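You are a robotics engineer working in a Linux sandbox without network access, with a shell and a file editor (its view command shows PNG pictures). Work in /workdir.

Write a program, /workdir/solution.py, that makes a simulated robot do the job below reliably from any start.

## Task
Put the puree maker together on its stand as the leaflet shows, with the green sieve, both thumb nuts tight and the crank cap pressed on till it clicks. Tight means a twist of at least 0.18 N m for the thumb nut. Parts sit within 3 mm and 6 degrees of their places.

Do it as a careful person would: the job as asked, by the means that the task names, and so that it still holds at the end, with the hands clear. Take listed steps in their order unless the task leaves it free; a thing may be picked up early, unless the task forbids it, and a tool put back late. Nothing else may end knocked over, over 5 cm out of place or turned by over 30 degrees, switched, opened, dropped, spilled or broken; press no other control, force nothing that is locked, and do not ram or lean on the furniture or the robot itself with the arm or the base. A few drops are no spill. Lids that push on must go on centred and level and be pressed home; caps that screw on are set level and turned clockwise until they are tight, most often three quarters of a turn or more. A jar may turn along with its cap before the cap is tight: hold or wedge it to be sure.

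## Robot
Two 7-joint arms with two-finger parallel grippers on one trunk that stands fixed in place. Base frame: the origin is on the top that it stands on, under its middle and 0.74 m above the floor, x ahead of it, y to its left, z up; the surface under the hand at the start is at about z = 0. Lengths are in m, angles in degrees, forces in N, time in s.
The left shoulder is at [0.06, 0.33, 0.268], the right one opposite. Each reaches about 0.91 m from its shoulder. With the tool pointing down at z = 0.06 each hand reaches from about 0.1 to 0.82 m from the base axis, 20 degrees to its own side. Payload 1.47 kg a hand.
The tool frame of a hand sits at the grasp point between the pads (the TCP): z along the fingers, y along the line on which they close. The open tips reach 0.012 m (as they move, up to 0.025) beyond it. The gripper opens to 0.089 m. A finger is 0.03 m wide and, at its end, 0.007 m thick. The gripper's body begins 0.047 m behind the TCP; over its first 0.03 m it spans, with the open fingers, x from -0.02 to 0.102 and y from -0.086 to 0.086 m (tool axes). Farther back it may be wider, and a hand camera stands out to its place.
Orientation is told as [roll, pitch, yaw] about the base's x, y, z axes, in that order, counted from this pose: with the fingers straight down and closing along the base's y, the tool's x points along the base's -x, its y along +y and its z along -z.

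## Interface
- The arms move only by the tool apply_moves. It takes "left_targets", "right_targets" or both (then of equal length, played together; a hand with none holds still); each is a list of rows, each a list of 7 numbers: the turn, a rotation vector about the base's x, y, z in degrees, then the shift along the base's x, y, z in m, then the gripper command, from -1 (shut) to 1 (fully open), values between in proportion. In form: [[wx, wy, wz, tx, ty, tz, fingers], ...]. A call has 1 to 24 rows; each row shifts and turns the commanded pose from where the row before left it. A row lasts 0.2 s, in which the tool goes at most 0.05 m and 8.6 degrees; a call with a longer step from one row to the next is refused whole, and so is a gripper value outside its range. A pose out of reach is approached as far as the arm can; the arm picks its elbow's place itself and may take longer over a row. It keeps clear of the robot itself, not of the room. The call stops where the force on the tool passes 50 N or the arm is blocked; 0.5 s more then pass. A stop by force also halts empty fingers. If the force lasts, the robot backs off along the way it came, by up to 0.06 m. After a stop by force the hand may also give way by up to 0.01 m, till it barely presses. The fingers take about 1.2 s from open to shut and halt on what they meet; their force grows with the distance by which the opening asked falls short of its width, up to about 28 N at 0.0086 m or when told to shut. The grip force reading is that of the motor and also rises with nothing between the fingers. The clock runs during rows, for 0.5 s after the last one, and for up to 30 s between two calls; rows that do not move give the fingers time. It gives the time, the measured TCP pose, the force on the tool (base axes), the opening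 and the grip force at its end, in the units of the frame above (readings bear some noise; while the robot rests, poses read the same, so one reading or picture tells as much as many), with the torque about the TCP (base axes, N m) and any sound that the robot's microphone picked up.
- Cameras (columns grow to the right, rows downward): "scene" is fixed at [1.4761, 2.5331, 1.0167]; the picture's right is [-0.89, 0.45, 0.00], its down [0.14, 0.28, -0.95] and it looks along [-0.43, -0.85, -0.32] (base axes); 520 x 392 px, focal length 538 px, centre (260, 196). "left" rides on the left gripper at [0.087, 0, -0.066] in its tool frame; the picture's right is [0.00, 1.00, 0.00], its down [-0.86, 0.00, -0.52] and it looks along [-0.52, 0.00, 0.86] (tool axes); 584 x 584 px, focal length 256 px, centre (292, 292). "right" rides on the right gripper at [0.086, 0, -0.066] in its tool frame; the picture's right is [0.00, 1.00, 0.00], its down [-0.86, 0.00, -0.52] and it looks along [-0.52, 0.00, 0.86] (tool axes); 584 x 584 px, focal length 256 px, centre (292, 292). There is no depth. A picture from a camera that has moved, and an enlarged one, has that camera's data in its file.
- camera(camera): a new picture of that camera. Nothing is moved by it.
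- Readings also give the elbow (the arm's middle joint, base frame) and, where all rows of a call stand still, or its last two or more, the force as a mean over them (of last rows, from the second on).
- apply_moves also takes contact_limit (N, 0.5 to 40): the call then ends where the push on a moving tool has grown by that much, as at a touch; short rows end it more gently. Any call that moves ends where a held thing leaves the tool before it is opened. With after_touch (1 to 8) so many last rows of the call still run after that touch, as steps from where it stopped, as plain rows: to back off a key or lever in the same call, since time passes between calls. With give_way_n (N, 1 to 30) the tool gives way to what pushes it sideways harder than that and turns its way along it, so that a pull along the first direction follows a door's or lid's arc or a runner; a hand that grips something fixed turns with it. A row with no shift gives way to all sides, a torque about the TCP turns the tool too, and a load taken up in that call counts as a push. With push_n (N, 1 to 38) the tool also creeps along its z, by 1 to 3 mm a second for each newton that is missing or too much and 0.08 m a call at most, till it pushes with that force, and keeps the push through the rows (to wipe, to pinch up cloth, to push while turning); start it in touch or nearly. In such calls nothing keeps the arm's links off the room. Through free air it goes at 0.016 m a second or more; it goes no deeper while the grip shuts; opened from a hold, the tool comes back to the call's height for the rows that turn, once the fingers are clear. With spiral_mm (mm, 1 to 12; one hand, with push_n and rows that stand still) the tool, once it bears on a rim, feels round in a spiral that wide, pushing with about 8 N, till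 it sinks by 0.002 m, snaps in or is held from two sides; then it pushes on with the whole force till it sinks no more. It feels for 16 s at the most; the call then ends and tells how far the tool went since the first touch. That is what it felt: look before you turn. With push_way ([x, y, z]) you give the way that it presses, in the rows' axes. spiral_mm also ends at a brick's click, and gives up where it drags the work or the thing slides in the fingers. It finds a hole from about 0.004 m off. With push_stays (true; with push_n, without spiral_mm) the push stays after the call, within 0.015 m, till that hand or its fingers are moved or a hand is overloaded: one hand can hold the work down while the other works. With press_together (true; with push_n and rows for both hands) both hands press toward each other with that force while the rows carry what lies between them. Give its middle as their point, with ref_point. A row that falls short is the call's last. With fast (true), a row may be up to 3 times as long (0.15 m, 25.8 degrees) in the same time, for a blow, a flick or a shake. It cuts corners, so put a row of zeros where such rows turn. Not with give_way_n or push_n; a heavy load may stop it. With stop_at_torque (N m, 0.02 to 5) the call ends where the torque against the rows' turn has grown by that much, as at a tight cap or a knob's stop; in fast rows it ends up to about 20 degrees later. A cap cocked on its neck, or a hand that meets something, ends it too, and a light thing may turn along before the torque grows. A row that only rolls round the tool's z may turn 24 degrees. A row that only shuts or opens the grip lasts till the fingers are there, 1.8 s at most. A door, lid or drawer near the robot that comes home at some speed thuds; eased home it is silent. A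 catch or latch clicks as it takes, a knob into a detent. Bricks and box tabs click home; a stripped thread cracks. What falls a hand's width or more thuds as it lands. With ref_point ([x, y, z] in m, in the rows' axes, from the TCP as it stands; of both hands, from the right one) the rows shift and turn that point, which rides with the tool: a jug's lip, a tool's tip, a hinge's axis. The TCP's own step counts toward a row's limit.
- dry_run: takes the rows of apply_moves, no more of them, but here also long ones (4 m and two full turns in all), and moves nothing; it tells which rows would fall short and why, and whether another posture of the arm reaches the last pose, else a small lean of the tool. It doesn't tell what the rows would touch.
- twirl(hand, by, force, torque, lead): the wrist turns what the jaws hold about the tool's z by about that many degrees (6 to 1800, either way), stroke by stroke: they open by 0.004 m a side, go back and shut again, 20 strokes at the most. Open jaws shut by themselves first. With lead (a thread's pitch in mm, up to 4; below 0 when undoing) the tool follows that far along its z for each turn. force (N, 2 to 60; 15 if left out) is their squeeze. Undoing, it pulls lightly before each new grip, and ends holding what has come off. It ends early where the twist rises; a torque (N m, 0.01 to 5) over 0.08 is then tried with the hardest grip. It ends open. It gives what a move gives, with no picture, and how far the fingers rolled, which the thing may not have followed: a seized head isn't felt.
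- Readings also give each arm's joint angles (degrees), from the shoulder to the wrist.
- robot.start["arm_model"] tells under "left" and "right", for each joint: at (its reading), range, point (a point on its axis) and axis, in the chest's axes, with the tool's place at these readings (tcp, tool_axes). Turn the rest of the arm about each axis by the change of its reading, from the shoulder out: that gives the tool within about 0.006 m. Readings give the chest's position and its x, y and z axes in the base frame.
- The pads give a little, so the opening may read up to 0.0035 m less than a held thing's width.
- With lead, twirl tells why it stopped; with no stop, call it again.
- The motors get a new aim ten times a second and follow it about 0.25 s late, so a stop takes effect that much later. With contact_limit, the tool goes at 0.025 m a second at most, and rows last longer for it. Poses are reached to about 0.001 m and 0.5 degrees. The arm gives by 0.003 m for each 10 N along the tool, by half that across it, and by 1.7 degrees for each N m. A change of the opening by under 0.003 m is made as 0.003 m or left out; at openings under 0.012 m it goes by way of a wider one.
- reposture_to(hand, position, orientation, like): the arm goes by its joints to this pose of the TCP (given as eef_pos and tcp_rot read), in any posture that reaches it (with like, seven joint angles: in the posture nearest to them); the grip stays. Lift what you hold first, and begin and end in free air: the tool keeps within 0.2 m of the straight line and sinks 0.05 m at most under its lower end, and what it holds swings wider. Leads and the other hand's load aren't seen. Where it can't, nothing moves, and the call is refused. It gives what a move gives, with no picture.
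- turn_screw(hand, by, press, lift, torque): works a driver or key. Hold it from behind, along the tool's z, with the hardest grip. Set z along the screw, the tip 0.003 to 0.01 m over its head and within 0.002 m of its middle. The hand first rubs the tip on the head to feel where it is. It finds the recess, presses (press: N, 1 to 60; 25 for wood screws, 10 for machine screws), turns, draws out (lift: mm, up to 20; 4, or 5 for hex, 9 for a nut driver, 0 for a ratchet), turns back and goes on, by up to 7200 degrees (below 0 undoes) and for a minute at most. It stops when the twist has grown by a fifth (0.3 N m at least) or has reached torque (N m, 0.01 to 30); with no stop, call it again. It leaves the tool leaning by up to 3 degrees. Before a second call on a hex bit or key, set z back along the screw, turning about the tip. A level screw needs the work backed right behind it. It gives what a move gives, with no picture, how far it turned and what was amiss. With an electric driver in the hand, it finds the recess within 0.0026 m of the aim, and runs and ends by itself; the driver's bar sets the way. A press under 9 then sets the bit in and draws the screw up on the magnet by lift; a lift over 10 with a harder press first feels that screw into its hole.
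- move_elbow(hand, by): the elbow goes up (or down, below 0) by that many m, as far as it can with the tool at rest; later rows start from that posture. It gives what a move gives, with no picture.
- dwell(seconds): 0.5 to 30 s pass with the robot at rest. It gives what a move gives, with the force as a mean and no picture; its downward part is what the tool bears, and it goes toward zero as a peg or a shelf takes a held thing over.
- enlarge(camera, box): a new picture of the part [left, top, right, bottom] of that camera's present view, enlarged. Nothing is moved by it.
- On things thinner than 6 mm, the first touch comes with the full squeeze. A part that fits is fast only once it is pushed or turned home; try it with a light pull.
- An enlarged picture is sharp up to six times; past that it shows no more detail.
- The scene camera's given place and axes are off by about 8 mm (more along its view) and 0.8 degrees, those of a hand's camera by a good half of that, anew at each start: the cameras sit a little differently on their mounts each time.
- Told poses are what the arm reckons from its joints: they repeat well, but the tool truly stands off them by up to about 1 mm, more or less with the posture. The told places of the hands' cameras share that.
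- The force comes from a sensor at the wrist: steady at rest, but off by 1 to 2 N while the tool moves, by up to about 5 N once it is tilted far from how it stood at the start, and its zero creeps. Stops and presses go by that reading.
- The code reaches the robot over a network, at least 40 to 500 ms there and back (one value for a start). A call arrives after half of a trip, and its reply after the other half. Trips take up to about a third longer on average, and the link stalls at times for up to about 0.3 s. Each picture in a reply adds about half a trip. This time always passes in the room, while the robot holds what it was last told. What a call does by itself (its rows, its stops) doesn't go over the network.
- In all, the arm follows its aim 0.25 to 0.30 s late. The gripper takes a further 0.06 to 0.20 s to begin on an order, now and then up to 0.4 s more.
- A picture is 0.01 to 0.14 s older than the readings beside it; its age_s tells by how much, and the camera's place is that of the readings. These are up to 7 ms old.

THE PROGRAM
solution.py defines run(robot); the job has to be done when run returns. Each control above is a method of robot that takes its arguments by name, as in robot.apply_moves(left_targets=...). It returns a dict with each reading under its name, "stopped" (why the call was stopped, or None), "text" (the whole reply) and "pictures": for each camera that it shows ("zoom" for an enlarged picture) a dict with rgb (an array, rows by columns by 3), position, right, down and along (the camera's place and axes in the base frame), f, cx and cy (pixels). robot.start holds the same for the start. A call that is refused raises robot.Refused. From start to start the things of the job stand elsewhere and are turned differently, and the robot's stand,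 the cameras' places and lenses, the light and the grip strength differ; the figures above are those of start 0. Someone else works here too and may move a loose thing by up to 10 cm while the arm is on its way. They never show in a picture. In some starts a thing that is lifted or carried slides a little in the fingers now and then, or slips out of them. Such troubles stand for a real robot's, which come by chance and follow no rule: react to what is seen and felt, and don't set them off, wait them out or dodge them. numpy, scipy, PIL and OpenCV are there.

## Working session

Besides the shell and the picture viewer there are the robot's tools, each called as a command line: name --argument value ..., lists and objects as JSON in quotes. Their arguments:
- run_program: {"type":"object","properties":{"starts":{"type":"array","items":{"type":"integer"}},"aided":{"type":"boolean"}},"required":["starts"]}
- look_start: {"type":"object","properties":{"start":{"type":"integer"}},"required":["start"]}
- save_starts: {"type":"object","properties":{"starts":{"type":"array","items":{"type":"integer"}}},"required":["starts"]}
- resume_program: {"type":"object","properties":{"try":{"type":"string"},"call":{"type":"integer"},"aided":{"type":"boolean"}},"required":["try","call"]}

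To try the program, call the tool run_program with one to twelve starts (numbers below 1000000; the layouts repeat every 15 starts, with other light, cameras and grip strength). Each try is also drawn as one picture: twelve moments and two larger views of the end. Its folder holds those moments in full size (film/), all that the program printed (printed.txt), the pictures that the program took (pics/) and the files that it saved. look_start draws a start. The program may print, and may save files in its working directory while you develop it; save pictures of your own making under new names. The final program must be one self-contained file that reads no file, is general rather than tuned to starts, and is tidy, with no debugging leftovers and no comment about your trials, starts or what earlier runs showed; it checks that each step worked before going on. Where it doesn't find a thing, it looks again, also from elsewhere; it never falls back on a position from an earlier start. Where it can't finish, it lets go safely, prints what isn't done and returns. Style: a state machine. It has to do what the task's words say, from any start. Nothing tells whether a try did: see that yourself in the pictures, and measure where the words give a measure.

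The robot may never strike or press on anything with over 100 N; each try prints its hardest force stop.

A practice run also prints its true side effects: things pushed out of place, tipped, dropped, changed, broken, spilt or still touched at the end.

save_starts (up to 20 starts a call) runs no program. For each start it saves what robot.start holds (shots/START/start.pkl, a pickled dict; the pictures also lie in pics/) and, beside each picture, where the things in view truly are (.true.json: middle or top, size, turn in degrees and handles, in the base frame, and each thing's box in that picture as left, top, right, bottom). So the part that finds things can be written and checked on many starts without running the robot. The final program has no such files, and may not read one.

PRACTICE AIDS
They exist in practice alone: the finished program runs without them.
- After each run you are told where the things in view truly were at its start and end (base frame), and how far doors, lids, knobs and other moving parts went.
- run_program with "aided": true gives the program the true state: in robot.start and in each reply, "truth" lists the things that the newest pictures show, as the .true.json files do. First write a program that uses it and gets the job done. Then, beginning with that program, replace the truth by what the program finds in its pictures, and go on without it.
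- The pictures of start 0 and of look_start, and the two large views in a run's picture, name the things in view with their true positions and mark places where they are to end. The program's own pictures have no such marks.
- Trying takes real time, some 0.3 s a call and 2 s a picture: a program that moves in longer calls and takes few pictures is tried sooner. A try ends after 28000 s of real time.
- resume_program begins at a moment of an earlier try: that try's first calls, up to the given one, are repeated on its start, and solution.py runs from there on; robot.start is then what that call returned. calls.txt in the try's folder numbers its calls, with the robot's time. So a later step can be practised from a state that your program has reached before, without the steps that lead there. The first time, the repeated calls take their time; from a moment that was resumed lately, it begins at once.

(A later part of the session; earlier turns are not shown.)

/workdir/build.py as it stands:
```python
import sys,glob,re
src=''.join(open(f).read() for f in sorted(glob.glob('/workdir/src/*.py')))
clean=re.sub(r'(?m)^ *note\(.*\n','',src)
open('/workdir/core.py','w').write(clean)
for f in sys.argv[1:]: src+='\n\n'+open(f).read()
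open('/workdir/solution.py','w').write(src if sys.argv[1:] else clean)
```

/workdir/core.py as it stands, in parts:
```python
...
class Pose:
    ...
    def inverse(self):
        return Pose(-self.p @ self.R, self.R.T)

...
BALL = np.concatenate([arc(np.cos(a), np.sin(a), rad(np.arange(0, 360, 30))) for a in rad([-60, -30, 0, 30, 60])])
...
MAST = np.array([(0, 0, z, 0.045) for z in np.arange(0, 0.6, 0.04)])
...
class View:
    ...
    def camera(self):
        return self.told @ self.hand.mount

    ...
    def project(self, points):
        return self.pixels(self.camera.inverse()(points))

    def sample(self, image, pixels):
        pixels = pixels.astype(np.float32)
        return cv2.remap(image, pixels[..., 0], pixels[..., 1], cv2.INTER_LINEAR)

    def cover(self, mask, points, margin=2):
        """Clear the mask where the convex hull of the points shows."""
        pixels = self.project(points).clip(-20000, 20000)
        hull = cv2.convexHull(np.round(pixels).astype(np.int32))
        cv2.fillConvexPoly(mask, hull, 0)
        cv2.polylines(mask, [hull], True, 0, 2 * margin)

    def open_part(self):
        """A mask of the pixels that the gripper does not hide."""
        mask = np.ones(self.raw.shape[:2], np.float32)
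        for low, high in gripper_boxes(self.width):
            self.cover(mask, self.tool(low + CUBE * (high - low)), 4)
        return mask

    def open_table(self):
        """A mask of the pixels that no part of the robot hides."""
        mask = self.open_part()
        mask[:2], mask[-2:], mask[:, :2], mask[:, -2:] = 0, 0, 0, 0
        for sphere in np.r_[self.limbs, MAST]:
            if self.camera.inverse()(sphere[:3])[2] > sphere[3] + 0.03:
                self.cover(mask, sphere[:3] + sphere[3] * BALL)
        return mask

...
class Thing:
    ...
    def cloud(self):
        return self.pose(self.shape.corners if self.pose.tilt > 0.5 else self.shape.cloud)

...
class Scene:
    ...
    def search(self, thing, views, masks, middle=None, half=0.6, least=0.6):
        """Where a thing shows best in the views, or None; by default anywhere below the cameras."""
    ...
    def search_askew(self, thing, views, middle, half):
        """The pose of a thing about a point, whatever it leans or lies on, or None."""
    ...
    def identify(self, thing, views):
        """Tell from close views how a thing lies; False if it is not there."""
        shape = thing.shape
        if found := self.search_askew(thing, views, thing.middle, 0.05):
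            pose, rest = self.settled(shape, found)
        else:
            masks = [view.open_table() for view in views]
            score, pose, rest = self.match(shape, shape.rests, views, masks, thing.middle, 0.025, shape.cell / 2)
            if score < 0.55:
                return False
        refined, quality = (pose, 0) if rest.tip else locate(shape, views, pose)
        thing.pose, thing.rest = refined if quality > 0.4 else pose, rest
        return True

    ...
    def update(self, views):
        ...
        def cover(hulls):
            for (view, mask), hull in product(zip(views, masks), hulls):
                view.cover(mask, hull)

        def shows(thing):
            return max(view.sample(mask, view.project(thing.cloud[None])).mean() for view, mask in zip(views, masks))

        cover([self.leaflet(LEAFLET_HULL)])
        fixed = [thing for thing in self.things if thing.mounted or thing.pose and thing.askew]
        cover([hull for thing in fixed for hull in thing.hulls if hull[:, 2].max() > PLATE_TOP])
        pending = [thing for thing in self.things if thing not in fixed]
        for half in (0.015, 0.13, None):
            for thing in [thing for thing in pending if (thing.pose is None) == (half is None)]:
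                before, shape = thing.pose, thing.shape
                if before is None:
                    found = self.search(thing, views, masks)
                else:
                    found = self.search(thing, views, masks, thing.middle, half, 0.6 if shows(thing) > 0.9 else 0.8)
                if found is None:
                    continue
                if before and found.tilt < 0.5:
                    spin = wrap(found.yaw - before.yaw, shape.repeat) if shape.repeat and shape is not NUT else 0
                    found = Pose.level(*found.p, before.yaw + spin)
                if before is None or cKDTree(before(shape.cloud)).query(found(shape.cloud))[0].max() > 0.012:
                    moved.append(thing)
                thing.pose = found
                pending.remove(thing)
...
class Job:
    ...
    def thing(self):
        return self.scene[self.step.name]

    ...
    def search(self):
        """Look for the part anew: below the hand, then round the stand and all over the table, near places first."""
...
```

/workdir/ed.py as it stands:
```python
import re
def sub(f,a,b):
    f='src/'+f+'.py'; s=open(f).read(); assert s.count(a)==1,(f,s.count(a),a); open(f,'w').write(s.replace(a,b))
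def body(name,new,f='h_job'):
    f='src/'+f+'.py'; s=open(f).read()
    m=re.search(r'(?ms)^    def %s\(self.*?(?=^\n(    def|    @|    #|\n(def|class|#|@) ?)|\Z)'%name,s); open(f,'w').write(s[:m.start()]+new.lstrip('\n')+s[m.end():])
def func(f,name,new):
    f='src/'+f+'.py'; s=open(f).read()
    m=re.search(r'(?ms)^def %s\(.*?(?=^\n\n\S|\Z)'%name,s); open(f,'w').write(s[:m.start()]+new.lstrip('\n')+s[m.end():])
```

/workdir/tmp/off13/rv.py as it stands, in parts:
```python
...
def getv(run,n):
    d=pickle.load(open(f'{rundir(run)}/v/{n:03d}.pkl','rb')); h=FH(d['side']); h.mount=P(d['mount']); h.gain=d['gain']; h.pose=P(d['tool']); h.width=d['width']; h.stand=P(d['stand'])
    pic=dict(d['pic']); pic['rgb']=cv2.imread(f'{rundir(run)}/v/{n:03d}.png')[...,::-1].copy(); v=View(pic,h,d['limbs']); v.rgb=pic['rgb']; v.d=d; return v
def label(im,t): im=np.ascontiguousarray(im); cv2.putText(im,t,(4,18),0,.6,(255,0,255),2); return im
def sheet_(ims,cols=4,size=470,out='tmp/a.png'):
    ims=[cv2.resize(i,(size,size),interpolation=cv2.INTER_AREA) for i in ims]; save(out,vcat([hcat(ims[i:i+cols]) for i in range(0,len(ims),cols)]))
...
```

```bash
cd /workdir && cat src/h_job.py
```

```text
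# ---------------------------------------------------------------- the job

IN_HAND = (0.0007, 0.0005, 0.0004, 0.006, 0.012, 0.008, 0.03)
SLID = (0.0008, 0.0005, 0.0015, 0.008, 0.03, 0.01, 0.03)
ON_STAND = (0.002, 0.002, 0.001, 0.01, 0.01, 0.05)
FINE = (0.004, 0.002, 0.001, 0.0005)
LEAST_QUALITY = {PADDLE: 0.3, BAR: 0.4}  # On the stand, other parts hide or match many of their edges.
RIM_HELD, PLAY = (BOWL, HOPPER), 3  # These sit so many times less exactly in the fingers, and swing easily.
LOOKOUTS = np.array(list(product((0.2, 0.45), (-0.45, -0.15, 0.15, 0.45), (0,))))
NUT_TORQUE, THREAD_PITCH_MM, CAP_FORCE = 0.3, 1.25, 30
MOST_TRIES, MOST_TRIES_ASIDE = 30, 7


class Trouble(Exception):
    """A step cannot be finished."""


class Job:
    """The state machine: each state is a method that returns the next one, or None at the end."""

    def __init__(self, robot):
        self.robot, self.hands = robot, []
        self.hands += [Hand(robot, side, self.hands) for side in SIDES]
        self.scene = Scene([hand.arm.shoulder[:2] for hand in self.hands])
        self.todo = list(STEPS)
        self.hand = self.hands[1]
        self.views, self.set_aside = [], []
        self.plan = self.held = None
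        self.tries = self.doubts = 0

    def run(self):
        state = self.survey
        try:
            while state:
                state = state()
        except (Trouble, self.robot.Refused) as trouble:
            print(trouble)
            if self.held:
                self.let_go()
        self.park(self.hand)
        missing = [step.name for step in self.todo if step.yaws]
        print("Not done: " + ", ".join(missing) + "." if missing else "The puree maker is assembled.")

    @property
    def step(self):
        return self.todo[0]

    @property
    def thing(self):
        return self.scene[self.step.name]

    def count_try(self, what):
        self.tries += 1
        if self.tries > MOST_TRIES:
            raise Trouble(f"Too many tries at the {what}.")

    # Getting about

    def rise(self, hand):
        """Bring a hand high above the table, sideways too if the other arm is in the way."""
        shifts = np.concatenate([[0 * UP], *(disc(radius, 0.0, sides=8) for radius in (0.05, 0.1))])
        for _ in range(2):
            if hand.pose.p[2] < ALOFT - 0.01:
                goals = [aloft(hand, hand.pose).shifted(shift) for shift in shifts]
                hand.move(next(filter(hand.can_follow, goals), goals[0]))

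    def park(self, hand):
        """Bring a hand out to its side, raising the elbow if there is no way at first; False if that fails."""
        self.rise(hand)
        if hand.reposture(PARKED[hand.side]):
            return True
        hand.call("move_elbow", hand=hand.side, by=0.3)
        note("  ELBOW", hand.side, deg(hand.q).round())
        return hand.reposture(PARKED[hand.side])

    def travel(self, hand, q):
        """Bring a hand to a posture high above the table, with the other one out of the way."""
        if self.hand is not hand and not self.park(self.hand):
            return False
        self.hand = hand
        self.rise(hand)
        return hand.reposture(q) or self.park(hand) and hand.reposture(q)

    def look_round(self, spot, ways=(0, np.pi), distance=0.0):
        """Views of a spot from above, the camera looking in each of the ways in turn."""
        for way in ways:
            tool = tool_at(spot, way).shifted(-distance * turn(2, way)[:, 0]).at_height(ALOFT)
            q, _, hand = min(((*posture_for(hand, tool), hand) for hand in self.hands),
                             key=lambda choice: choice[1] + (choice[2] is not self.hand))
            if q is not None and self.travel(hand, q):
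                yield hand.look()

    def let_go(self):
        """Lower a held part till it bears on something, open the fingers and draw back."""
        if self.held:
            lowest = (self.hand.pose @ self.held)(self.thing.shape.corners)[:, 2].min()
            self.hand.touch(self.hand.pose.shifted(-(lowest + 0.002) * UP))
        self.open_up()

    def open_up(self):
        self.held = None
        self.hand.set_opening(self.plan.grasp.opening)
        self.hand.move(backed(self.hand.pose, HOVER if self.plan.grasp.rough else BACK_OFF))

    # Measuring

    @property
    def gripping(self):
        grasp, width = self.plan.grasp, self.hand.width
        return 0.0025 < width < grasp.width + 0.01 if grasp.rough else abs(width - grasp.width) < 0.003

    def caught(self):
        """Whether the held part is a nut that withstands a light pull, its thread having caught."""
        hand = self.hand
        if self.thing.shape is not NUT:
            return False
        hand.move(hand.pose.shifted(0.004 * UP))
        pull = -hand.force[2]
        hand.move(hand.pose.shifted(-0.004 * UP))
        note("  pull", pull)
        return pull > 4

    def measure(self, guess, *options):
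        """The part's pose near a guess and the quality of that fit, from a close look."""
        shape = self.thing.shape
        return locate(shape, [self.hand.look(guess(shape.cloud))], guess, *options)

    def measure_held(self):
        """Find how the part sits in the fingers, and give the angle by which it has swung since last measured.

        It counts as slid only where that fits clearly better.
        """
        hand, shape = self.hand, self.thing.shape
        view = hand.look((hand.pose @ self.held)(shape.cloud))
        frame, pads = view.camera.inverse() @ hand.pose, Pose((0, 0, 0.015))
        down, play = unit(-hand.pose.R[2] * (1, 0, 1)), PLAY if shape in RIM_HELD else 1

        def attempt(spread, slide, swing, spin):
            def held(x):
                change = nudge(x[:6] + (*(slide * down), 0, swing, 0))
                return pads @ change @ pads.inverse() @ self.held @ spin @ Pose.level(0, 0, 0, x[6])

            x, quality = fit(shape, [view], lambda x, _: frame @ held(x), play * np.array(spread), FINE)
            return quality - 4 * min(abs(slide + x[2]), 0.015) - 0.2 * abs(swing + x[4]), held(x)

        found = [(0.35, self.held)] + [attempt(IN_HAND, 0, 0, spin) for spin in shape.spins]
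        if max(score for score, _ in found) < 0.7:
            swings = rad([0, -7, 7, -14, 14] if shape in (BAR, CRANK, *RIM_HELD) else [0])
            starts = product(np.arange(0, 0.04 if shape is PADDLE else 0.016, 0.003), swings, shape.spins)
            found += [(score - 0.12, held) for score, held in (attempt(SLID, *start) for start in starts)]
        score, held = max(found, key=lambda item: item[0])
        note("  held", hand.width, score, (held.p - self.held.p) * 1000, deg(rotvec(held.R @ self.held.R.T)), len(found))
        swung, self.held = norm(rotvec(held.R @ self.held.R.T)), held
        return swung

    # States: getting to know the table

    def survey(self):
        """Look over the table with both hands and find the stand and the leaflet."""
        scene, self.views = self.scene, []
        self.count_try("stand")
        for hand in self.hands:
            hand.grip = 1.0
            hand.move(hand.pose.at_height(0.42))
        for hand in self.hands:
            views = [hand.look() for way in (60, 5, -50)
                     if self.travel(hand, rad([way * SIDES[hand.side], -55, 0, 133, 0, 71, 0]))]
            if views:
                hand.balance(views)
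            self.views += views
        more = chain.from_iterable(map(self.look_round, LOOKOUTS))
        while not scene.find_stand(self.views):
            self.views.append(next(more, None))
            if self.views[-1] is None:
                raise Trouble("The stand and its leaflet were not found.")
        return self.calibrate

    def calibrate(self):
        """Calibrate each camera on the stand, and then find the parts in the views of the survey."""
        scene, stand = self.scene, self.scene.stand
        for hand in self.hands[::-1]:
            out = stand.pose.p - hand.arm.shoulder
            poses = [tool_at(stand.pose.p + z * UP, np.arctan2(out[1], out[0]) + np.pi + rad(way))
                     for way, z in ((-120, 0.34), (-120, 0.3), (-40, 0.21), (40, 0.3), (120, 0.21))]
            q, _ = posture_for(hand, poses[0])
            if q is None or not self.travel(hand, q):
                return self.survey
            views = []
            for pose in poses[1:]:
                hand.move(pose)
                views.append(hand.look(stand.pose(STAND.cloud), 0.02))
            if not scene.calibrate(hand, views):
                return self.survey
        scene.update(self.views)
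        self.views.clear()
        self.todo[:0], self.tries = early_steps(self.todo, scene, self.hands), 0
        note("missing", [t.name for t in scene.things if t.pose is None], "early", [s.name for s in self.todo if not s.yaws])
        return self.choose

    def search(self):
        """Look for the part anew: below the hand, then round the stand and all over the table, near places first."""
        thing, stand = self.thing, self.scene.stand.pose
        thing.pose = thing.rest = None
        self.rise(self.hand)
        self.scene.update([self.hand.look()])
        here, sides = self.hand.pose.p * (1, 1, 0), stand.yaw + rad([90, 180, 270, 0])
        rounds = [(norm(spot - here), spot, self.look_round(spot)) for spot in LOOKOUTS]
        rounds.append((norm(stand.p - here) - 0.1, stand.p, self.look_round(stand.p, sides, 0.1)))
        for _, spot, more in sorted(rounds, key=lambda item: item[0]):
            views = []
            while thing.pose is None and (view := next(more, None)):
                views.append(view)
                self.scene.update([view])
            if thing.pose is None and len(views) > 1:
                thing.pose = self.scene.search_askew(thing, views, spot, 0.15)
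            note("  search", len(views), thing.pose and thing.pose.p)
            if thing.pose:
                return self.examine
        raise Trouble(f"The {thing.name} was not found.")

    def examine(self):
        """Look closely from several sides to tell how the part lies, or that it is something else."""
        thing = self.thing
        self.count_try(thing.name)
        views = [hand.look(thing.cloud, 0.035) for hand, q in viewpoints(thing, self.scene, self.hands)
                 if self.travel(hand, q)]
        if not views:
            raise Trouble(f"The {thing.name} lies out of reach.")
        if self.scene.identify(thing, views):
            return self.choose
        thing.false_spots.append(thing.cloud)
        return self.search

    # States: fetching a part

    def choose(self):
        """Plan how to take the part; where that is hard, set aside a neighbour or draw the part into the open."""
        self.count_try(self.step.name)
        if self.thing.pose is None:
            return self.search
        planner = Planner(self.step, self.scene, self.hands)
        self.plan = planner.best()
        if hard(self.plan):
            if self.step.yaws and self.make_room():
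                return self.choose
            self.plan = planner.best_shifting() or self.plan
        if not self.step.yaws and (self.plan is None or self.tries > MOST_TRIES_ASIDE):
            return self.next_step
        return self.approach if self.plan else self.search

    def make_room(self):
        """Put first a step that sets aside a neighbour of the part, each at most once; False if there is none."""
        def gap(step):
            other = self.scene[step.name]
            if other is self.thing or other.pose is None or other.mounted or other in self.set_aside:
                return np.inf
            return norm(other.cloud - self.thing.middle).min()

        for step in sorted(STEPS, key=gap):
            aside = replace(step, yaws=())
            if gap(step) < 0.1 and Planner(aside, self.scene, self.hands).best():
                note("  ROOM", step.name, gap(step))
                self.set_aside.append(self.scene[step.name])
                self.todo[:0], self.tries = [aside], 0
                return True
        return False

    def approach(self):
        """Go to above the part and look whether it and its neighbours still lie as planned for."""
        plan, hand = self.plan, self.plan.hand
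        if not (hand is self.hand and abs(hand.q - plan.stage).max() < rad(12) or self.travel(hand, plan.stage)):
            return self.shun(plan.pick)
        hand.set_opening(plan.grasp.opening)
        note(self.step.name.upper(), hand.side, "cost", plan.cost, "FALLEN", deg(self.thing.pose.tilt), deg(plan.goal.tilt), "lean", 180 - deg((self.thing.pose @ plan.grasp.tool).tilt), plan.grasp.width, plan.goal.p, deg(plan.pick).round().astype(int), deg(plan.place).round().astype(int)) if plan.grasp.rough else None
        if plan.grasp.rough:
            return self.relay
        moved = self.scene.update([hand.look()])
        note(self.step.name.upper(), hand.side, "cost", plan.cost, "aside" * plan.aside, int(plan.grasp.cost * 10), deg(plan.pick).round().astype(int), deg(plan.place).round().astype(int), ["MOVED " + t.name for t in moved])
        clear = not moved and Planner(self.step, self.scene, self.hands).first_of([plan])
        note("  NOT CLEAR") if not clear and not moved else None
        return self.rehearse if clear else self.choose

    def shun(self, posture):
        """Try again, if possible in another way."""
        note("  shun", "pick" if posture is self.plan.pick else "place")
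        self.plan.hand.shunned.append(posture)
        return self.choose

    def route(self, start, held, lead=()):
        """A way for the held part to above its goal that the arm can follow, and leave again; else None."""
        hand, plan = self.hand, self.plan
        down = plan.goal @ held.inverse()
        end, out = down.shifted((self.entry + 0.012) * UP), backed(down, BACK_OFF)
        paths = carry_paths(plan, start, end, held, self.thing.shape, self.scene.obstacles(but=self.thing))
        return next((path for path in paths if hand.can_follow(*lead, *path, down, out, aloft(hand, out))), None)

    def rehearse(self):
        """Make sure that the arm can go the whole way before it takes the part."""
        plan = self.plan
        tool = self.thing.pose @ plan.grasp.tool
        lead = backed(tool, HOVER), tool, tool.shifted(LIFT * UP)
        if not self.hand.can_follow(*lead, tool.shifted(0.1 * UP)):
            return self.shun(plan.pick)
        return self.grasp if self.route(lead[-1], plan.grasp.tool.inverse(), lead) else self.shun(plan.place)

    def descend(self, tool):
        """Go down round a part, feeling for anything in the way; True if the hand got there."""
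        hand = self.hand
        touched = any(hand.touch(backed(tool, distance)) for distance in (0.01, 0.0))
        if touched and not self.plan.grasp.rough or not hand.near(tool, 0.004, 2):
            note("  blocked", tool.inverse()(hand.pose.p) * 1000, deg(rotvec(hand.pose.R @ tool.R.T)), hand.force)
            hand.shunned.append(self.plan.pick)
            return False
        return True

    def relay(self):
        """Take a part that lies badly, turn it high above the table, lay it down, and see how it lies then."""
        hand, plan = self.hand, self.plan
        tool, goal = self.thing.pose @ plan.grasp.tool, plan.goal @ plan.grasp.tool
        hover = backed(tool, HOVER)
        over, cost = posture_for(hand, aloft(hand, goal).shifted(0.04 * UP), plan.place)
        if cost > 20:
            return self.shun(plan.place)
        if not (hand.can_follow(hover, tool, hover, aloft(hand, hover)) and hand.move(hover)):
            return self.shun(plan.pick)
        if self.descend(tool):
            hand.set_opening(0)
            note("  TURN", hand.width)
        if self.gripping:
            self.held = plan.grasp.tool.inverse()
            points, out = self.scene.obstacles(but=self.thing), [tool.shifted(z * UP) for z in (0.01, 0.03, 0.06)]
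            if any(clearance(pose, hand.width, points) < 0.003 for pose in out) or not hand.can_follow(*out):
                out = [tool.shifted(0.005 * UP), hover]
            if not hand.move(*out, contact_limit=15):
                self.open_up()
                hand.shunned.append(plan.pick)
                return self.search
            self.rise(hand)
            if not self.gripping:
                hand.shunned.append(plan.pick)
                return self.lost
            for q, high, low in ((over, goal.shifted(0.1 * UP), goal.shifted(LIFT * UP)), (plan.stage, hover, tool)):
                if (self.travel(hand, q) and hand.can_follow(high, low, backed(low, HOVER))
                        and hand.move(high) and not hand.touch(low)):
                    break
                hand.shunned.append(plan.place)
        self.let_go()
        return self.search

    def grasp(self):
        """Measure the part from close by, go down round it and close the fingers."""
        hand, thing, plan = self.hand, self.thing, self.plan
        tool = thing.pose @ plan.grasp.tool
        if not hand.move(backed(tool, HOVER)):
            return self.shun(plan.pick)
        pose, quality = self.measure(thing.pose)
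        note("  hover", (pose.p - thing.pose.p)[:2] * 1000, deg(wrap(pose.yaw - thing.pose.yaw)), quality)
        if quality < 0.4:
            self.doubts += 1
            return self.shun(plan.pick) if self.doubts % 2 else self.search
        if thing.shape is NUT:  # It is so nearly round that the hand need not turn with it.
            spin = Pose.level(0, 0, 0, pose.yaw - thing.pose.yaw)
            plan.grasp, plan.goal = replace(plan.grasp, tool=spin.inverse() @ plan.grasp.tool), plan.goal @ spin
        thing.pose, tool = pose, pose @ plan.grasp.tool
        if self.descend(tool):
            found, quality = self.measure(pose, PLANAR, FINE)
            note("  down", (found.p - pose.p)[:2] * 1000, deg(wrap(found.yaw - pose.yaw)), quality)
            if quality > 0.35 and norm(found.p - pose.p) < 0.004:
                off_centre = tool.R[:, 1] * ((hand.pose.p - tool.p) @ tool.R[:, 1])
                self.held = hand.pose.inverse() @ pose.shifted(off_centre)
                hand.set_opening(0)
                if self.gripping:
                    return self.lift
                note("  missed", hand.width)
        self.open_up()
        return self.choose

    def lift(self):
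        """Lift the part and see that it has come along."""
        self.hand.move(self.hand.pose.shifted(LIFT * UP), step=0.02)
        return self.carry if self.gripping else self.lost

    def carry(self):
        """Bring the part to above its goal."""
        hand = self.hand
        self.measure_held()
        path = self.route(hand.pose, self.held)
        if path:
            hand.move(*path, step=0.03)
        note("  carried", path and hand.near(path[-1], 0.004, 2.5), path and (path[0] @ self.held).p[2], deg(hand.q - self.plan.place).round().astype(int))
        if not self.gripping:
            return self.lost
        return self.seat if path and hand.near(path[-1], 0.01, 5) else self.put_back

    def put_back(self):
        """Bring the part back to where it lay, to take it anew."""
        plan = self.plan
        note("  put back")
        if plan.goal is self.thing.pose:
            raise Trouble(f"The {self.step.name} cannot be brought back.")
        plan.hand.shunned.append(plan.place)
        self.plan = replace(plan, goal=self.thing.pose, aside=True, pick=self.hand.q, place=plan.pick)
        return self.carry

    def lost(self):
        """The part has left the fingers: feel for it at its place if it was right above that, else look for it."""
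        hand, plan = self.hand, self.plan
        print(f"The {self.step.name} slipped out of the fingers.")
        note("  LOST", hand.pose.p, hand.width)
        self.held = None
        hand.set_opening(plan.grasp.opening)
        above = norm((hand.pose.p - (plan.goal @ plan.grasp.tool).p)[:2]) < 0.01
        return self.retake if above and not plan.aside else self.search

    def retake(self):
        """Draw out a part that lies loose at its place, to put it on afresh."""
        hand, plan = self.hand, self.plan
        self.count_try(self.step.name)
        tool = plan.goal.shifted(self.step.rest * UP) @ plan.grasp.tool
        if hand.move(backed(tool, BACK_OFF)):
            hand.touch(tool)
            hand.set_opening(0)
        note("  RETAKE", tool.inverse()(hand.pose.p) * 1000, hand.width)
        if not self.gripping:
            self.open_up()
            return self.search
        self.held = plan.grasp.tool.inverse()
        if self.caught():
            return self.tighten
        hand.move(hand.pose.shifted((self.entry + 0.012) * UP), step=0.01)
        return self.put_back if self.gripping else self.lost

    # States: putting it on

    @property
    def entry(self):
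        return 0.004 if self.plan.aside else self.step.entry

    def seat(self):
        """Lower the part onto its place, feeling round for the way in where it bears too soon."""
        hand, plan, shape, top = self.hand, self.plan, self.thing.shape, self.hand.pose
        rest, gently = (0, False) if plan.aside else (self.step.rest, shape in RIM_HELD)
        for _ in range(3):
            self.measure_held()
            tool = plan.goal.shifted(rest * UP) @ self.held.inverse()
            hand.move(tool.shifted((self.entry - rest + 0.01) * UP), step=0.02)
            hand.sound = None
            if self.gripping:
                hand.touch(tool.shifted(-0.003 * UP), gently)
            note("  touch", (hand.pose.p - tool.p) * 1000, hand.force)
            if not self.gripping:
                return self.lost
            if plan.aside:
                return self.release
            for _ in range(1 + gently):
                if hand.pose.p[2] - tool.p[2] > 0.002:
                    hand.stay(4, push_n=3 if gently else 10, spiral_mm=3, push_way=[0, 0, -1])
                    hand.touch(hand.pose.at_height(min(hand.pose.p[2], tool.p[2] - 0.003)), gently)
                    note("  SPIRAL", (hand.pose.p - tool.p) * 1000, hand.force)
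            down = hand.pose.p[2] - tool.p[2] < 0.003 or self.caught()
            if down and not (gently and self.measure_held() > rad(4)):
                return {NUT: self.tighten, CAP: self.press}.get(shape, self.release)
            hand.move(hand.pose.at_height(tool.p[2] + self.entry - rest), top, step=0.01)
        return self.put_back if self.gripping else self.lost

    def tighten(self):
        """Run the thumb nut down its stud until the twist is reached."""
        hand = self.hand
        self.held = None
        for _ in range(7):
            hand.call("twirl", hand=hand.side, by=1800, force=15, torque=NUT_TORQUE, lead=THREAD_PITCH_MM)
            note("  twirl", (hand.pose.p - (self.plan.goal @ self.plan.grasp.tool).p) * 1000, deg(hand.q[6]), hand.width, hand.force)
            if "rose to the torque" in (hand.reply["stopped"] or ""):
                return self.release
            if hand.width < 0.015:
                return self.lost
        self.open_up()
        raise Trouble(f"The {self.step.name} does not get tight.")

    def press(self):
        """Press the cap on till it clicks."""
        hand = self.hand
        tool = self.plan.goal @ self.held.inverse()
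        hand.stay(12, push_n=CAP_FORCE, push_way=[0, 0, -1])
        note("  press", (hand.pose.p - tool.p) * 1000, hand.force)
        hand.move(hand.pose.shifted(0.0003 * max(hand.force[2], 0) * UP))
        if hand.sound:
            return self.release
        hand.move(hand.pose.at_height(tool.p[2] + self.entry + 0.012), step=0.01)
        self.count_try(self.step.name)
        return self.seat if self.gripping else self.lost

    def release(self):
        """Let go, draw back and check that the part sits where it should, from further sides if need be."""
        hand, plan, thing, shape = self.hand, self.plan, self.thing, self.thing.shape
        self.open_up()
        if plan.aside:
            found, quality = self.measure(plan.goal)
            thing.pose = found if quality > 0.4 else plan.goal
            return self.choose if self.step.yaws else self.next_step
        shape, play = (shape.only(shape.edges[:, 2] > 0.01), PLAY) if shape in RIM_HELD else (shape, 1)
        views = []
        for spin in rad([0, 70, -70]):
            pose = Pose(hand.pose.p, turn(2, spin) @ (plan.goal @ plan.grasp.tool).R)
            if spin and not (hand.can_follow(pose) and hand.move(pose)):
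                continue
            views.append(hand.look(plan.goal(shape.cloud)))
            found, quality = locate(shape, views, plan.goal, play * np.array(ON_STAND), FINE)
            note("  check", plan.goal.inverse()(found.p) * 1000, deg(rotvec(plan.goal.R.T @ found.R)), quality)
            if quality > LEAST_QUALITY.get(shape, 0.5) and norm(found.p - plan.goal.p) < 0.004 and found.tilt < rad(3):
                thing.pose, thing.mounted = plan.goal, True
                return self.next_step
        if thing.shape in (NUT, CAP):
            raise Trouble(f"The {self.step.name} is fast, but not seen in its place.")
        return self.retake

    def next_step(self):
        done = self.todo.pop(0)
        self.tries = self.doubts = 0
        for hand in self.hands:
            hand.shunned.clear()
        if done is STEPS[0]:  # The hopper comes next, and will overhang what lies round the stand.
            self.todo[:0] = early_steps(self.todo, self.scene, self.hands)
            note("early again", [s.name for s in self.todo if not s.yaws])
        if not self.todo:
            return None
        return self.examine if self.thing.rest.tip else self.choose


def run(robot):
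    Job(robot).run()
```

```bash
cd /workdir && cat src/a_base.py src/b_kin.py src/f_hand.py; cat o84.py; cat rv.py
```

```text
"""Assemble the puree maker on its stand, in the order of the leaflet.

The hand cameras find the parts by colour and shape and measure them by fitting outline models.
Each camera is calibrated on the stand before its hand is used.  A state machine (class Job)
fetches one part after the other, seats it by sight and feel, and checks it before going on.
Lengths are in metres, angles in radians unless a name says otherwise.
"""
from copy import copy
from dataclasses import dataclass, field, replace
from functools import cached_property, lru_cache
from itertools import chain, product

import cv2
import numpy as np
from scipy.spatial import Delaunay, cKDTree
from scipy.spatial.transform import Rotation

rad, deg = np.radians, np.degrees
UP = np.array([0.0, 0.0, 1.0])
TOOL_DOWN = np.diag([-1.0, 1.0, -1.0])


# ---------------------------------------------------------------- geometry

def norm(v):
    return np.sqrt(np.einsum("...i,...i", v, v))


def unit(v):
    return v / np.maximum(norm(v), 1e-12)[..., None]


def wrap(angle, period=2 * np.pi):
    return (angle + period / 2) % period - period / 2


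def turn(axis, angle):
    """Rotation matrices about coordinate axis 0, 1 or 2, for one angle or an array of them."""
    angle = np.asarray(angle, float)
    i, j = (axis + 1) % 3, (axis + 2) % 3
    m = np.zeros(angle.shape + (3, 3))
    m[..., axis, axis] = 1
    m[..., i, i] = m[..., j, j] = np.cos(angle)
    m[..., j, i] = np.sin(angle)
    m[..., i, j] = -m[..., j, i]
    return m


def rotvec(matrix):
    return Rotation.from_matrix(matrix).as_rotvec()


def rotmat(vector):
    return cv2.Rodrigues(np.asarray(vector, float))[0]


class Pose:
    """A rigid transform: position p and rotation R."""

    def __init__(self, p=(0, 0, 0), R=None):
        self.p = np.array(p, float)
        self.R = np.eye(3) if R is None else np.array(R, float)

    @staticmethod
    def level(x, y, z=0.0, yaw=0.0):
        return Pose((x, y, z), turn(2, yaw))

    def __matmul__(self, other):
        return Pose(self(other.p), self.R @ other.R)

    def __call__(self, points):
        return np.asarray(points) @ self.R.T + self.p

    def inverse(self):
        return Pose(-self.p @ self.R, self.R.T)

    def shifted(self, by):
        return Pose(self.p + by, self.R)

    def at_height(self, z):
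        return Pose((self.p[0], self.p[1], z), self.R)

    def toward(self, other, share):
        return Pose(self.p + share * (other.p - self.p), rotmat(share * rotvec(other.R @ self.R.T)) @ self.R)

    @property
    def yaw(self):
        return np.arctan2(self.R[1, 0] - self.R[0, 1], self.R[0, 0] + self.R[1, 1])

    @property
    def tilt(self):
        return np.arccos(np.clip(self.R[2, 2], -1, 1))

    @property
    def orientation(self):
        """Roll, pitch and yaw in degrees, as the robot tells them for its tool."""
        m = self.R @ TOOL_DOWN
        yaw = np.arctan2(m[1, 0], m[0, 0])
        m = turn(2, -yaw) @ m
        return deg([np.arctan2(-m[1, 2], m[1, 1]), np.arctan2(-m[2, 0], m[0, 0]), yaw])


def tool_at(position, yaw):
    """The tool pointing down, its camera looking in the direction yaw."""
    return Pose(position, turn(2, yaw) @ TOOL_DOWN)


# ---------------------------------------------------------------- kinematics

HAND_CORNERS = np.array([(0, 0.05, 0.025), (0, -0.05, 0.025), (0.103, 0, -0.053), (-0.056, 0, -0.078),
                         (0, 0.09, -0.04), (0, -0.09, -0.04)])


class Arm:
    """Forward and closed-form inverse kinematics, with all joints counted about +z or +y."""

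    def __init__(self, model, chest):
        points, axes = np.array(model["point"]), unit(np.array(model["axis"]))
        tcp, frame = np.array(model["tcp"]), np.array(model["tool_axes"]).T
        for i, reading in enumerate(rad(model["at"])):
            back = rotmat(-reading * axes[i])
            points[i + 1:] = (points[i + 1:] - points[i]) @ back.T + points[i]
            axes[i + 1:] = axes[i + 1:] @ back.T
            tcp, frame = back @ (tcp - points[i]) + points[i], back @ frame
        self.sign = np.sign(axes.sum(1))
        self.low, self.high = np.sort(rad(model["range"]) * self.sign[:, None]).T
        self.shoulder = points[0] + chest
        self.upper, self.fore, self.hand = (
            link * (1, 0, 1) for link in (points[3] - points[0], points[4] - points[3], tcp - points[4]))
        self.flange = np.round(frame)

    def forward(self, q):
        """Elbow, wrist and TCP positions and the tool's rotation."""
        q = np.asarray(q)
        m = turn(2, q[..., 0]) @ turn(1, q[..., 1]) @ turn(2, q[..., 2])
        elbow = self.shoulder + m @ self.upper
        m = m @ turn(1, q[..., 3])
        wrist = elbow + m @ self.fore
        m = m @ turn(2, q[..., 4]) @ turn(1, q[..., 5])
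        return elbow, wrist, wrist + m @ self.hand, m @ turn(2, q[..., 6]) @ self.flange

    def tool(self, q):
        return Pose(*self.forward(q)[2:])

    def upright(self, q):
        """A posture like the given one with the upper arm upright, and the hand high up on the same side."""
        x, y, _ = self.forward(q)[1] - self.shoulder
        return np.array([q[0], 0, q[2] + wrap(np.arctan2(y, x) - q[0] - q[2]), rad(85), 0, rad(95), q[6]])

    def lowest(self, q):
        """The height of the lowest point of wrist and hand, over all the given postures."""
        _, wrist, tcp, frame = self.forward(q)
        hand = tcp[..., 2, None] + frame[..., 2, :] @ HAND_CORNERS.T
        return min(hand.min(), wrist[..., 2].min() - 0.06)

    def limbs(self, q):
        """Spheres (x, y, z, radius) along the arm, from its foot to the gripper's body."""
        elbow, wrist, tcp, frame = self.forward(q)
        joints = [self.shoulder * (1, 1, 0), self.shoulder, elbow, wrist, tcp - 0.25 * frame[:, 2],
                  tcp - 0.11 * frame[:, 2]]
        return np.concatenate([np.c_[np.linspace(a, b, n), np.full(n, r)] for a, b, n, r in zip(
            joints, joints[1:], (7, 7, 8, 2, 4), (0.065, 0.065, 0.055, 0.05, 0.05))])

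    def postures(self, pose):
        """The joint angles that reach a pose, sampled over the last joint's range."""
        q7 = rad(np.arange(-170, 171, 5.0))
        m6 = pose.R @ self.flange.T @ turn(2, -q7)
        wrist, hinge = pose.p - self.shoulder - m6 @ self.hand, m6[..., 1]
        a, b = norm(self.upper), norm(self.fore)
        bend = (norm(wrist) ** 2 - a * a - b * b) / (2 * a * b)
        q4 = (np.arccos(bend.clip(-1, 1)) + np.arctan2(self.upper[0], self.upper[2])
              - np.arctan2(self.fore[0], self.fore[2]))
        elbow = turn(1, q4)
        line, forearm = unit(self.upper + elbow @ self.fore), elbow[..., 2]
        along = (line * forearm).sum(1)
        across = forearm - along[:, None] * line
        local = np.stack([line, unit(across), np.cross(line, unit(across))], -2)
        wrist = unit(wrist)
        lean = (wrist * hinge).sum(1)
        side = hinge - lean[:, None] * wrist
        swivel = -along * lean / np.maximum(norm(across) * norm(side), 1e-9)
        possible = (abs(bend) < 1) & (abs(swivel) < 1)
        rest = np.sqrt((1 - swivel ** 2).clip(0))[:, None] * np.cross(wrist, unit(side))
        found = []
        for branch in (1, -1):
            out = swivel[:, None] * unit(side) + branch * rest
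            m3 = np.stack([wrist, out, np.cross(wrist, out)], -1) @ local
            n = np.swapaxes(m3 @ elbow, 1, 2) @ m6
            q5, q6 = np.arctan2(-n[:, 0, 1], n[:, 1, 1]), np.arctan2(-n[:, 2, 0], n[:, 2, 2])
            for s in (1, -1):
                q = np.c_[np.arctan2(s * m3[:, 1, 2], s * m3[:, 0, 2]), s * np.arccos(m3[:, 2, 2].clip(-1, 1)),
                          np.arctan2(s * m3[:, 2, 1], -s * m3[:, 2, 0]), q4, q5, q6, q7]
                found.append(q[possible & ((q > self.low) & (q < self.high)).all(1)])
        return np.concatenate(found)

    def strain(self, q):
        """A cost that grows near the joints' ends, with a stretched arm and with the elbow's swivel."""
        room = np.minimum(q - self.low, self.high - q)
        near_end = (np.maximum(0, 1 - room / rad([25, 35, 25, 14, 12, 15, 35])) ** 2).sum(-1)
        stretched = np.maximum(0, 1 - (q[..., 3] - rad(22)) / rad(35)) ** 2
        swivel = np.sin(q[..., 4]) ** 2 + 0.3 * q[..., 2] ** 2
        return 4 * near_end + 4 * stretched + swivel


# ---------------------------------------------------------------- the hands

FULL_OPENING = 0.089
CEILING = 0.305  # Nothing on the table stands nearly as high.
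SIDES = {"left": 1, "right": -1}
# Parked, each hand is out at its side and the shoulder's housing points to the back.
PARKED = {"left": rad([-70, 0, 160, 85, 0, 95, 0]), "right": rad([-90, 0, 0, 85, 0, 95, 0])}


class Hand:
    """One arm with its gripper and camera, its latest readings and sound, and the postures that did not work out."""

    def __init__(self, robot, side, team):
        self.robot, self.side, self.team = robot, side, team
        self.arm = Arm(robot.start["arm_model"][side], robot.start["chest position"])
        self.mount, self.gain, self.stand = Pose(), np.ones(3, np.float32), None
        self.shunned, self.sound = [], None
        self.read(robot.start)
        self.grip = min(1.0, 2 * self.width / FULL_OPENING - 1)
        self.first_picture = robot.start["pictures"][side]
        self.lens = self.pose.inverse() @ told_pose(self.first_picture)

    def read(self, reply):
        side = self.side
        turned = Rotation.from_euler("xyz", reply[side + "_tcp_rot"], degrees=True)
        self.pose = Pose(reply[side + "_eef_pos"], turned.as_matrix() @ TOOL_DOWN)
        self.q = rad(reply[side + "_joint angles"]) * self.arm.sign
        self.force, self.width = np.array(reply[side + "_contact_force"]), reply[side + "_width"]
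        self.reply, self.sound = reply, reply.get("heard") or self.sound

    def call(self, control, **arguments):
        """Run a control of the robot; True unless it was stopped."""
        self.read(getattr(self.robot, control)(**arguments))
        return not self.reply["stopped"]

    def rows(self, path, step):
        rows, here = [], self.pose
        for goal in path:
            shift, spin = goal.p - here.p, deg(rotvec(goal.R @ here.R.T))
            count = int(max(1, np.ceil(norm(shift) / step), np.ceil(norm(spin) / 8)))
            rows += [np.r_[spin / count, shift / count, self.grip].tolist()] * count
            here = goal
        return rows

    def play(self, rows, **options):
        return all(self.call("apply_moves", **{self.side + "_targets": rows[i:i + 24]}, **options)
                   for i in range(0, len(rows), 24))

    def move(self, *path, step=0.04, **options):
        """Follow a path of poses; True if the hand got to its end."""
        return self.play(self.rows(path, step), **options) and self.near(path[-1], 0.004, 2.5)

    def stay(self, count=1, **options):
        return self.play([[0, 0, 0, 0, 0, 0, self.grip]] * count, **options)

    def can_follow(self, *path):
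        rows = [[*deg(rotvec(b.R @ a.R.T)).tolist(), *(b.p - a.p).tolist(), self.grip]
                for a, b in zip((self.pose, *path), path)]
        try:
            return "fall short" not in self.robot.dry_run(**{self.side + "_targets": rows})["text"]
        except self.robot.Refused:
            return False

    def touch(self, goal, gently=False):
        """Go slowly toward a pose; True if something was met on the way."""
        step, force = (0.002, 3) if gently else (0.04, 5)
        return not self.play(self.rows([goal], step), contact_limit=force)

    def near(self, goal, distance, angle):
        return norm(goal.p - self.pose.p) < distance and norm(rotvec(goal.R @ self.pose.R.T)) < rad(angle)

    def set_opening(self, width):
        self.grip = float(np.clip(2 * width / FULL_OPENING - 1, -1, 1))
        self.stay()

    def reposture(self, q):
        """Go by the joints to a posture, by way of upright ones if the hand would dip or the robot is in the way.

        The arm may not take a posture exactly as asked, so the way is chosen anew at every stop.  False if it fails.
        """
        def lowest(vias):
            stops = [self.q, *vias, q]
            return min(level, *(self.arm.lowest(np.linspace(a, b, 25)) for a, b in zip(stops, stops[1:])))

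        level = min(CEILING, self.arm.lowest(np.array([self.q, q])))
        for _ in range(5):
            here, there = self.arm.upright(self.q), self.arm.upright(q)
            for vias in sorted([[], [there], [here], [here, there]], key=lowest, reverse=True):
                note("  reposture", self.side, len(vias), lowest(vias), deg(self.q).round(), deg(q).round()) if lowest(vias) < CEILING or _ > 2 else None
                if lowest(vias) > level - 0.015 and self.swing_to([*vias, q][0]):
                    break
            else:
                return False
            if not vias:
                return True
        return False

    def swing_to(self, q):
        """Turn the joints evenly to a posture, in legs that keep the tool near a straight line."""
        track = self.arm.forward(np.linspace(self.q, q, 25))[2]
        legs = int(np.ceil(np.sqrt(norm(track - np.linspace(track[0], track[-1], 25)).max() / 0.1)))
        for via in np.linspace(self.q, q, legs + 1)[1:]:
            path = [self.arm.tool(joints) for joints in np.linspace(self.q, via, 9)[1:]]
            try:
                done = self.call("reposture_to", hand=self.side, position=path[-1].p.tolist(),
                                 orientation=path[-1].orientation.tolist(), like=deg(via * self.arm.sign).tolist())
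            except self.robot.Refused:
                done = self.can_follow(*path) and self.move(*path, contact_limit=15)
                note("  BY ROWS", done, deg(self.q - via).round())
            if not done:
                return False
        return True

    def balance(self, views):
        """Set the camera's colour gain by the wood of the table."""
        table = np.stack(np.meshgrid(np.arange(0.1, 0.5, 0.01), np.arange(-0.4, 0.4, 0.01), 0), -1).reshape(1, -1, 3)
        rgb = np.concatenate([view.sample(view.raw, view.project(table))[0] for view in views])
        self.gain = WOOD / np.median(rgb[(rgb[:, 0] > 1.08 * rgb[:, 1]) & (rgb[:, 1] > 1.08 * rgb[:, 2])], 0)

    def frame(self, points, margin):
        """The square part of the camera's picture that shows the points."""
        picture = self.first_picture
        local = (self.pose @ self.lens @ self.mount).inverse()(points)
        scale, size = picture["f"] / np.maximum(local[:, 2:], 0.02), len(picture["rgb"])
        pixels = (picture["cx"], picture["cy"]) + scale * local[:, :2]
        low, high = (pixels - scale * margin).min(0).clip(0, size), (pixels + scale * margin).max(0).clip(0, size)
        width = int(np.clip((high - low).max(), size / 6 + 1, size))
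        left, top = np.clip((low + high - width) / 2, 0, size - width).astype(int).tolist()
        return [left, top, left + width, top + width]

    def look(self, points=None, margin=0.008):
        """A view of the hand's camera, enlarged on the points if some are given."""
        if points is None:
            picture = self.robot.camera(camera=self.side)["pictures"][self.side]
        else:
            picture = self.robot.enlarge(camera=self.side, box=self.frame(points, margin))["pictures"]["zoom"]
        self.pose = told_pose(picture) @ self.lens.inverse()
        return View(picture, self, np.concatenate([hand.arm.limbs(hand.q) for hand in self.team]))
from o80 import *
sc,hands,step=scene_of('051_276',23); th=sc[step.name]
for r in (0.082,0.09,0.1,0.11,0.12):
    d=unit(np.array([0.056,0.06,0])); th.pose=Pose.level(*(np.array([0.06,-0.33,0])+r*d)[:2],0,rad(-29))
    pl=Planner(replace(step,yaws=()),sc,hands)
    for tag,p in (('best',pl.best()),('shift',pl.best_shifting())):
        print(r,tag,p and (p.hand.side,round(p.cost,1),p.grasp.rough,round(180-deg((th.pose@p.grasp.tool).tilt)),deg(p.pick).round()))
    if r==0.082: why(sc,hands,step.name)
from off import *
import sys
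SH={t.name:t.shape for t in Scene([(0,0)]).things}
def P(x): return None if x is None else Pose(*x)
def rundir(r): return 'runs/'+r.replace('_','_start') if '_' in r else sorted(glob.glob(f'runs/{r}*'))[-1]
def getv(run,n):
    d=pickle.load(open(f'{rundir(run)}/v/{n:03d}.pkl','rb')); h=FH(d['side']); h.mount=P(d['mount']); h.gain=d['gain']; h.pose=P(d['tool']); h.width=d['width']; h.stand=P(d['stand'])
    pic=dict(d['pic']); pic['rgb']=cv2.imread(f'{rundir(run)}/v/{n:03d}.png')[...,::-1].copy(); v=View(pic,h,d['limbs']); v.rgb=pic['rgb']; v.d=d; return v
def label(im,t): im=np.ascontiguousarray(im); cv2.putText(im,t,(4,18),0,.6,(255,0,255),2); return im
def sheet_(ims,cols=4,size=470,out='tmp/a.png'):
    ims=[cv2.resize(i,(size,size),interpolation=cv2.INTER_AREA) for i in ims]; save(out,vcat([hcat(ims[i:i+cols]) for i in range(0,len(ims),cols)]))
if __name__=='__main__':
    ims=[]
    for n in map(int,sys.argv[2:]):
        v=getv(sys.argv[1],abs(n)); im=v.rgb; d=v.d
        if n>0 and d['step']:
            pose=v.tool@P(d['held']) if d['held'] is not None and d['fn'][0] in('measure_held',) and v.width<.03 else P(d['things'][d['step']][0])
            if d['fn'][1]=='release': pose=P(d['goal'])
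            if pose: im=draw(v,SH[d['step']],pose)
        ims.append(label(im,f"{abs(n)} {d['fn'][0][:7]} {d['fn'][1]}"))
    sheet_(ims,min(4,len(ims)),470 if len(ims)>3 else 584)
def scene_of(run,n):
    d=getv(run,n).d; sc=Scene([a.shoulder[:2] for a in ARMS.values()]); sc.leaflet=P(d['leaflet'])
    for t in sc.things: t.pose=P(d['things'][t.name][0])
    hands=[FH(k) for k in ARMS]
    for h in hands: h.arm=ARMS[h.side]; h.stand=sc.stand.pose
    return sc,hands,next(s for s in STEPS if s.name==d['step'])
```

```bash
cd /workdir && export OMP_NUM_THREADS=1 && cp -r src tmp/src_v14a && cat > tmp/e1.py <<'E'
from ed import *
sub('d_view','''        for sphere in np.r_[self.limbs, MAST]:
            if self.camera.inverse()(sphere[:3])[2] > sphere[3] + 0.03:
                self.cover(mask, sphere[:3] + sphere[3] * BALL)
''','''        for sphere in np.r_[self.limbs, MAST]:
            if self.camera.inverse()(sphere[:3])[2] > sphere[3] + 0.03:
                self.cover(mask, np.maximum(sphere[:3] + sphere[3] * BALL, (-np.inf, -np.inf, 0)))
''')
sub('d_view','''    def open_part(self):''','''    def shows(self, mask, points):
        """The share of the points that lie where the mask is set."""
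        return self.sample(mask, self.project(points[None])).mean()

    def open_part(self):''')
sub('e_scene','''        shape = thing.shape
        if found := self.search_askew(thing, views, thing.middle, 0.05):''','''        shape, views = thing.shape, [view for view in views if view.shows(view.open_table(), thing.cloud) > 0.5] or views
        if found := self.search_askew(thing, views, thing.middle, 0.05):''')
sub('e_scene','''        def shows(thing):
            return max(view.sample(mask, view.project(thing.cloud[None])).mean() for view, mask in zip(views, masks))

''','')
sub('e_scene','''                    found = self.search(thing, views, masks, thing.middle, half, 0.6 if shows(thing) > 0.9 else 0.8)
''','''                    in_view = any(view.shows(mask, thing.cloud) > 0.9 for view, mask in zip(views, masks))
                    found = self.search(thing, views, masks, thing.middle, half, 0.6 if in_view else 0.8)
''')
E
PYTHONPATH=. python3 tmp/e1.py; python3 build.py; cat o80.py; cat off.py | head -40; grep -n "MAST" src/*.py
```

```text
from rv import *
import re
def why(sc,hands,name):
    step=next(s for s in STEPS if s.name==name); th=sc[name]; pl=Planner(replace(step,yaws=()),sc,hands)
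    print(name,th.pose.p,sc.stand.pose.inverse()(th.pose.p))
    for tag,gs in (('normal',step.grasps+step.spare),('any',list(any_grasps(th)))):
        rows=[]
        for h in hands:
            for g in gs:
                tool=th.pose@g.tool; f=pl.fouls(tool,g); room=clearance(tool,g.opening,pl.points)
                if f or room<0.001: continue
                q,c=posture_for(h,tool); q2,c2=pl.rate(h,th.pose,g,.08); st=aloft(h,backed(tool,HOVER)); cs=posture_for(h,st,q)[1] if q is not None else np.inf
                way=min(clearance(backed(tool,HOVER).toward(st,s),g.opening,pl.points) for s in np.linspace(0,1,8))
                rows.append((round(c,1),h.side,round(room*1e3,1),round(c2,1),'stage',round(cs,1),round(way*1e3,1),'lean',round(180-deg(tool.tilt)),'dir',round(deg(np.arctan2(tool.R[1,0],tool.R[0,0]))),g.cost))
        print(tag,len(gs),len(rows)); [print('  ',*r) for r in sorted(rows)[:10]]
if __name__=='__main__':
    sc,hands,_=scene_of(sys.argv[1],int(sys.argv[2])); why(sc,hands,sys.argv[3])
# offline helpers on top of core
import pickle,json,glob,time
from core import *
from dev import hcat,vcat,save
np.set_printoptions(precision=4,suppress=True,linewidth=170)
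_st=pickle.load(open('shots/0/start.pkl','rb')); ARMS={k:Arm(_st['arm_model'][k],_st['chest position']) for k in('left','right')}
class FH:
    def __init__(s,side): s.side=side; s.mount=Pose(); s.gain=np.ones(3,np.float32); s.q=None; s.shunned=[]; s.lens=Pose((.087,0,-.066)); s.arm=ARMS[side]
def mkview(pic,rd,h):
    h.pose=Pose(rd[h.side+'_eef_pos'],Rotation.from_euler('xyz',rd[h.side+'_tcp_rot'],degrees=True).as_matrix()@TOOL_DOWN); h.width=rd[h.side+'_width']
    h.q=rad(rd[h.side+'_joint angles'])
    limbs=np.concatenate([ARMS[k].limbs(rad(rd[k+'_joint angles'])*ARMS[k].sign) for k in ARMS]); v=View(pic,h,limbs); v.rgb=pic['rgb']; return v
def truth(s):
    T={}
    for f in glob.glob(f'shots/{s%15}/pics/000_*.true.json'):
        for t in json.load(open(f))['things']: T[(t['name'],tuple(t['centre']))]=t
    return list(T.values())
def draw(view,shape,pose,reach=0.0007,im=None):
    im=view.rgb.copy() if im is None else im
    m=view.open_part(); loc=view.camera.inverse()@pose
    for c in cv2.findContours((m<.5).astype(np.uint8),cv2.RETR_LIST,cv2.CHAIN_APPROX_SIMPLE)[0]: cv2.polylines(im,[c],True,(0,255,255),1)
    pts,at,n,ok=view.edges(shape,loc,reach,m); px=view.pixels(loc(pts)); r=abs(((px-at)*n).sum(1))
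    for p,a,o,e in zip(px,at,ok,r):
        cv2.circle(im,tuple(np.round(p*4).astype(int)),6,(0,0,255) if o and e<1.5+.0001*view.f/loc.p[2] else (255,0,255),-1,cv2.LINE_AA,2)
    return im
src/d_view.py:10:MAST = np.array([(0, 0, z, 0.045) for z in np.arange(0, 0.6, 0.04)])
src/d_view.py:84:        for sphere in np.r_[self.limbs, MAST]:
```

```bash
cd /workdir && export OMP_NUM_THREADS=1 && cat > o85.py <<'E'
from rv import *
run=sys.argv[1]; ims=[]
for n in map(int,sys.argv[2:]):
    v=getv(run,n); im=v.rgb.copy(); m=v.open_table()
    for c in cv2.findContours((m<.5).astype(np.uint8),cv2.RETR_LIST,cv2.CHAIN_APPROX_SIMPLE)[0]: cv2.polylines(im,[c],True,(0,255,255),1)
    ims.append(label(im,f"{n} {v.d['fn']}"))
sheet_(ims,3,520)
E
python3 o85.py 051_276 18 21 23 25 26 27
```

```text
(no output)
```

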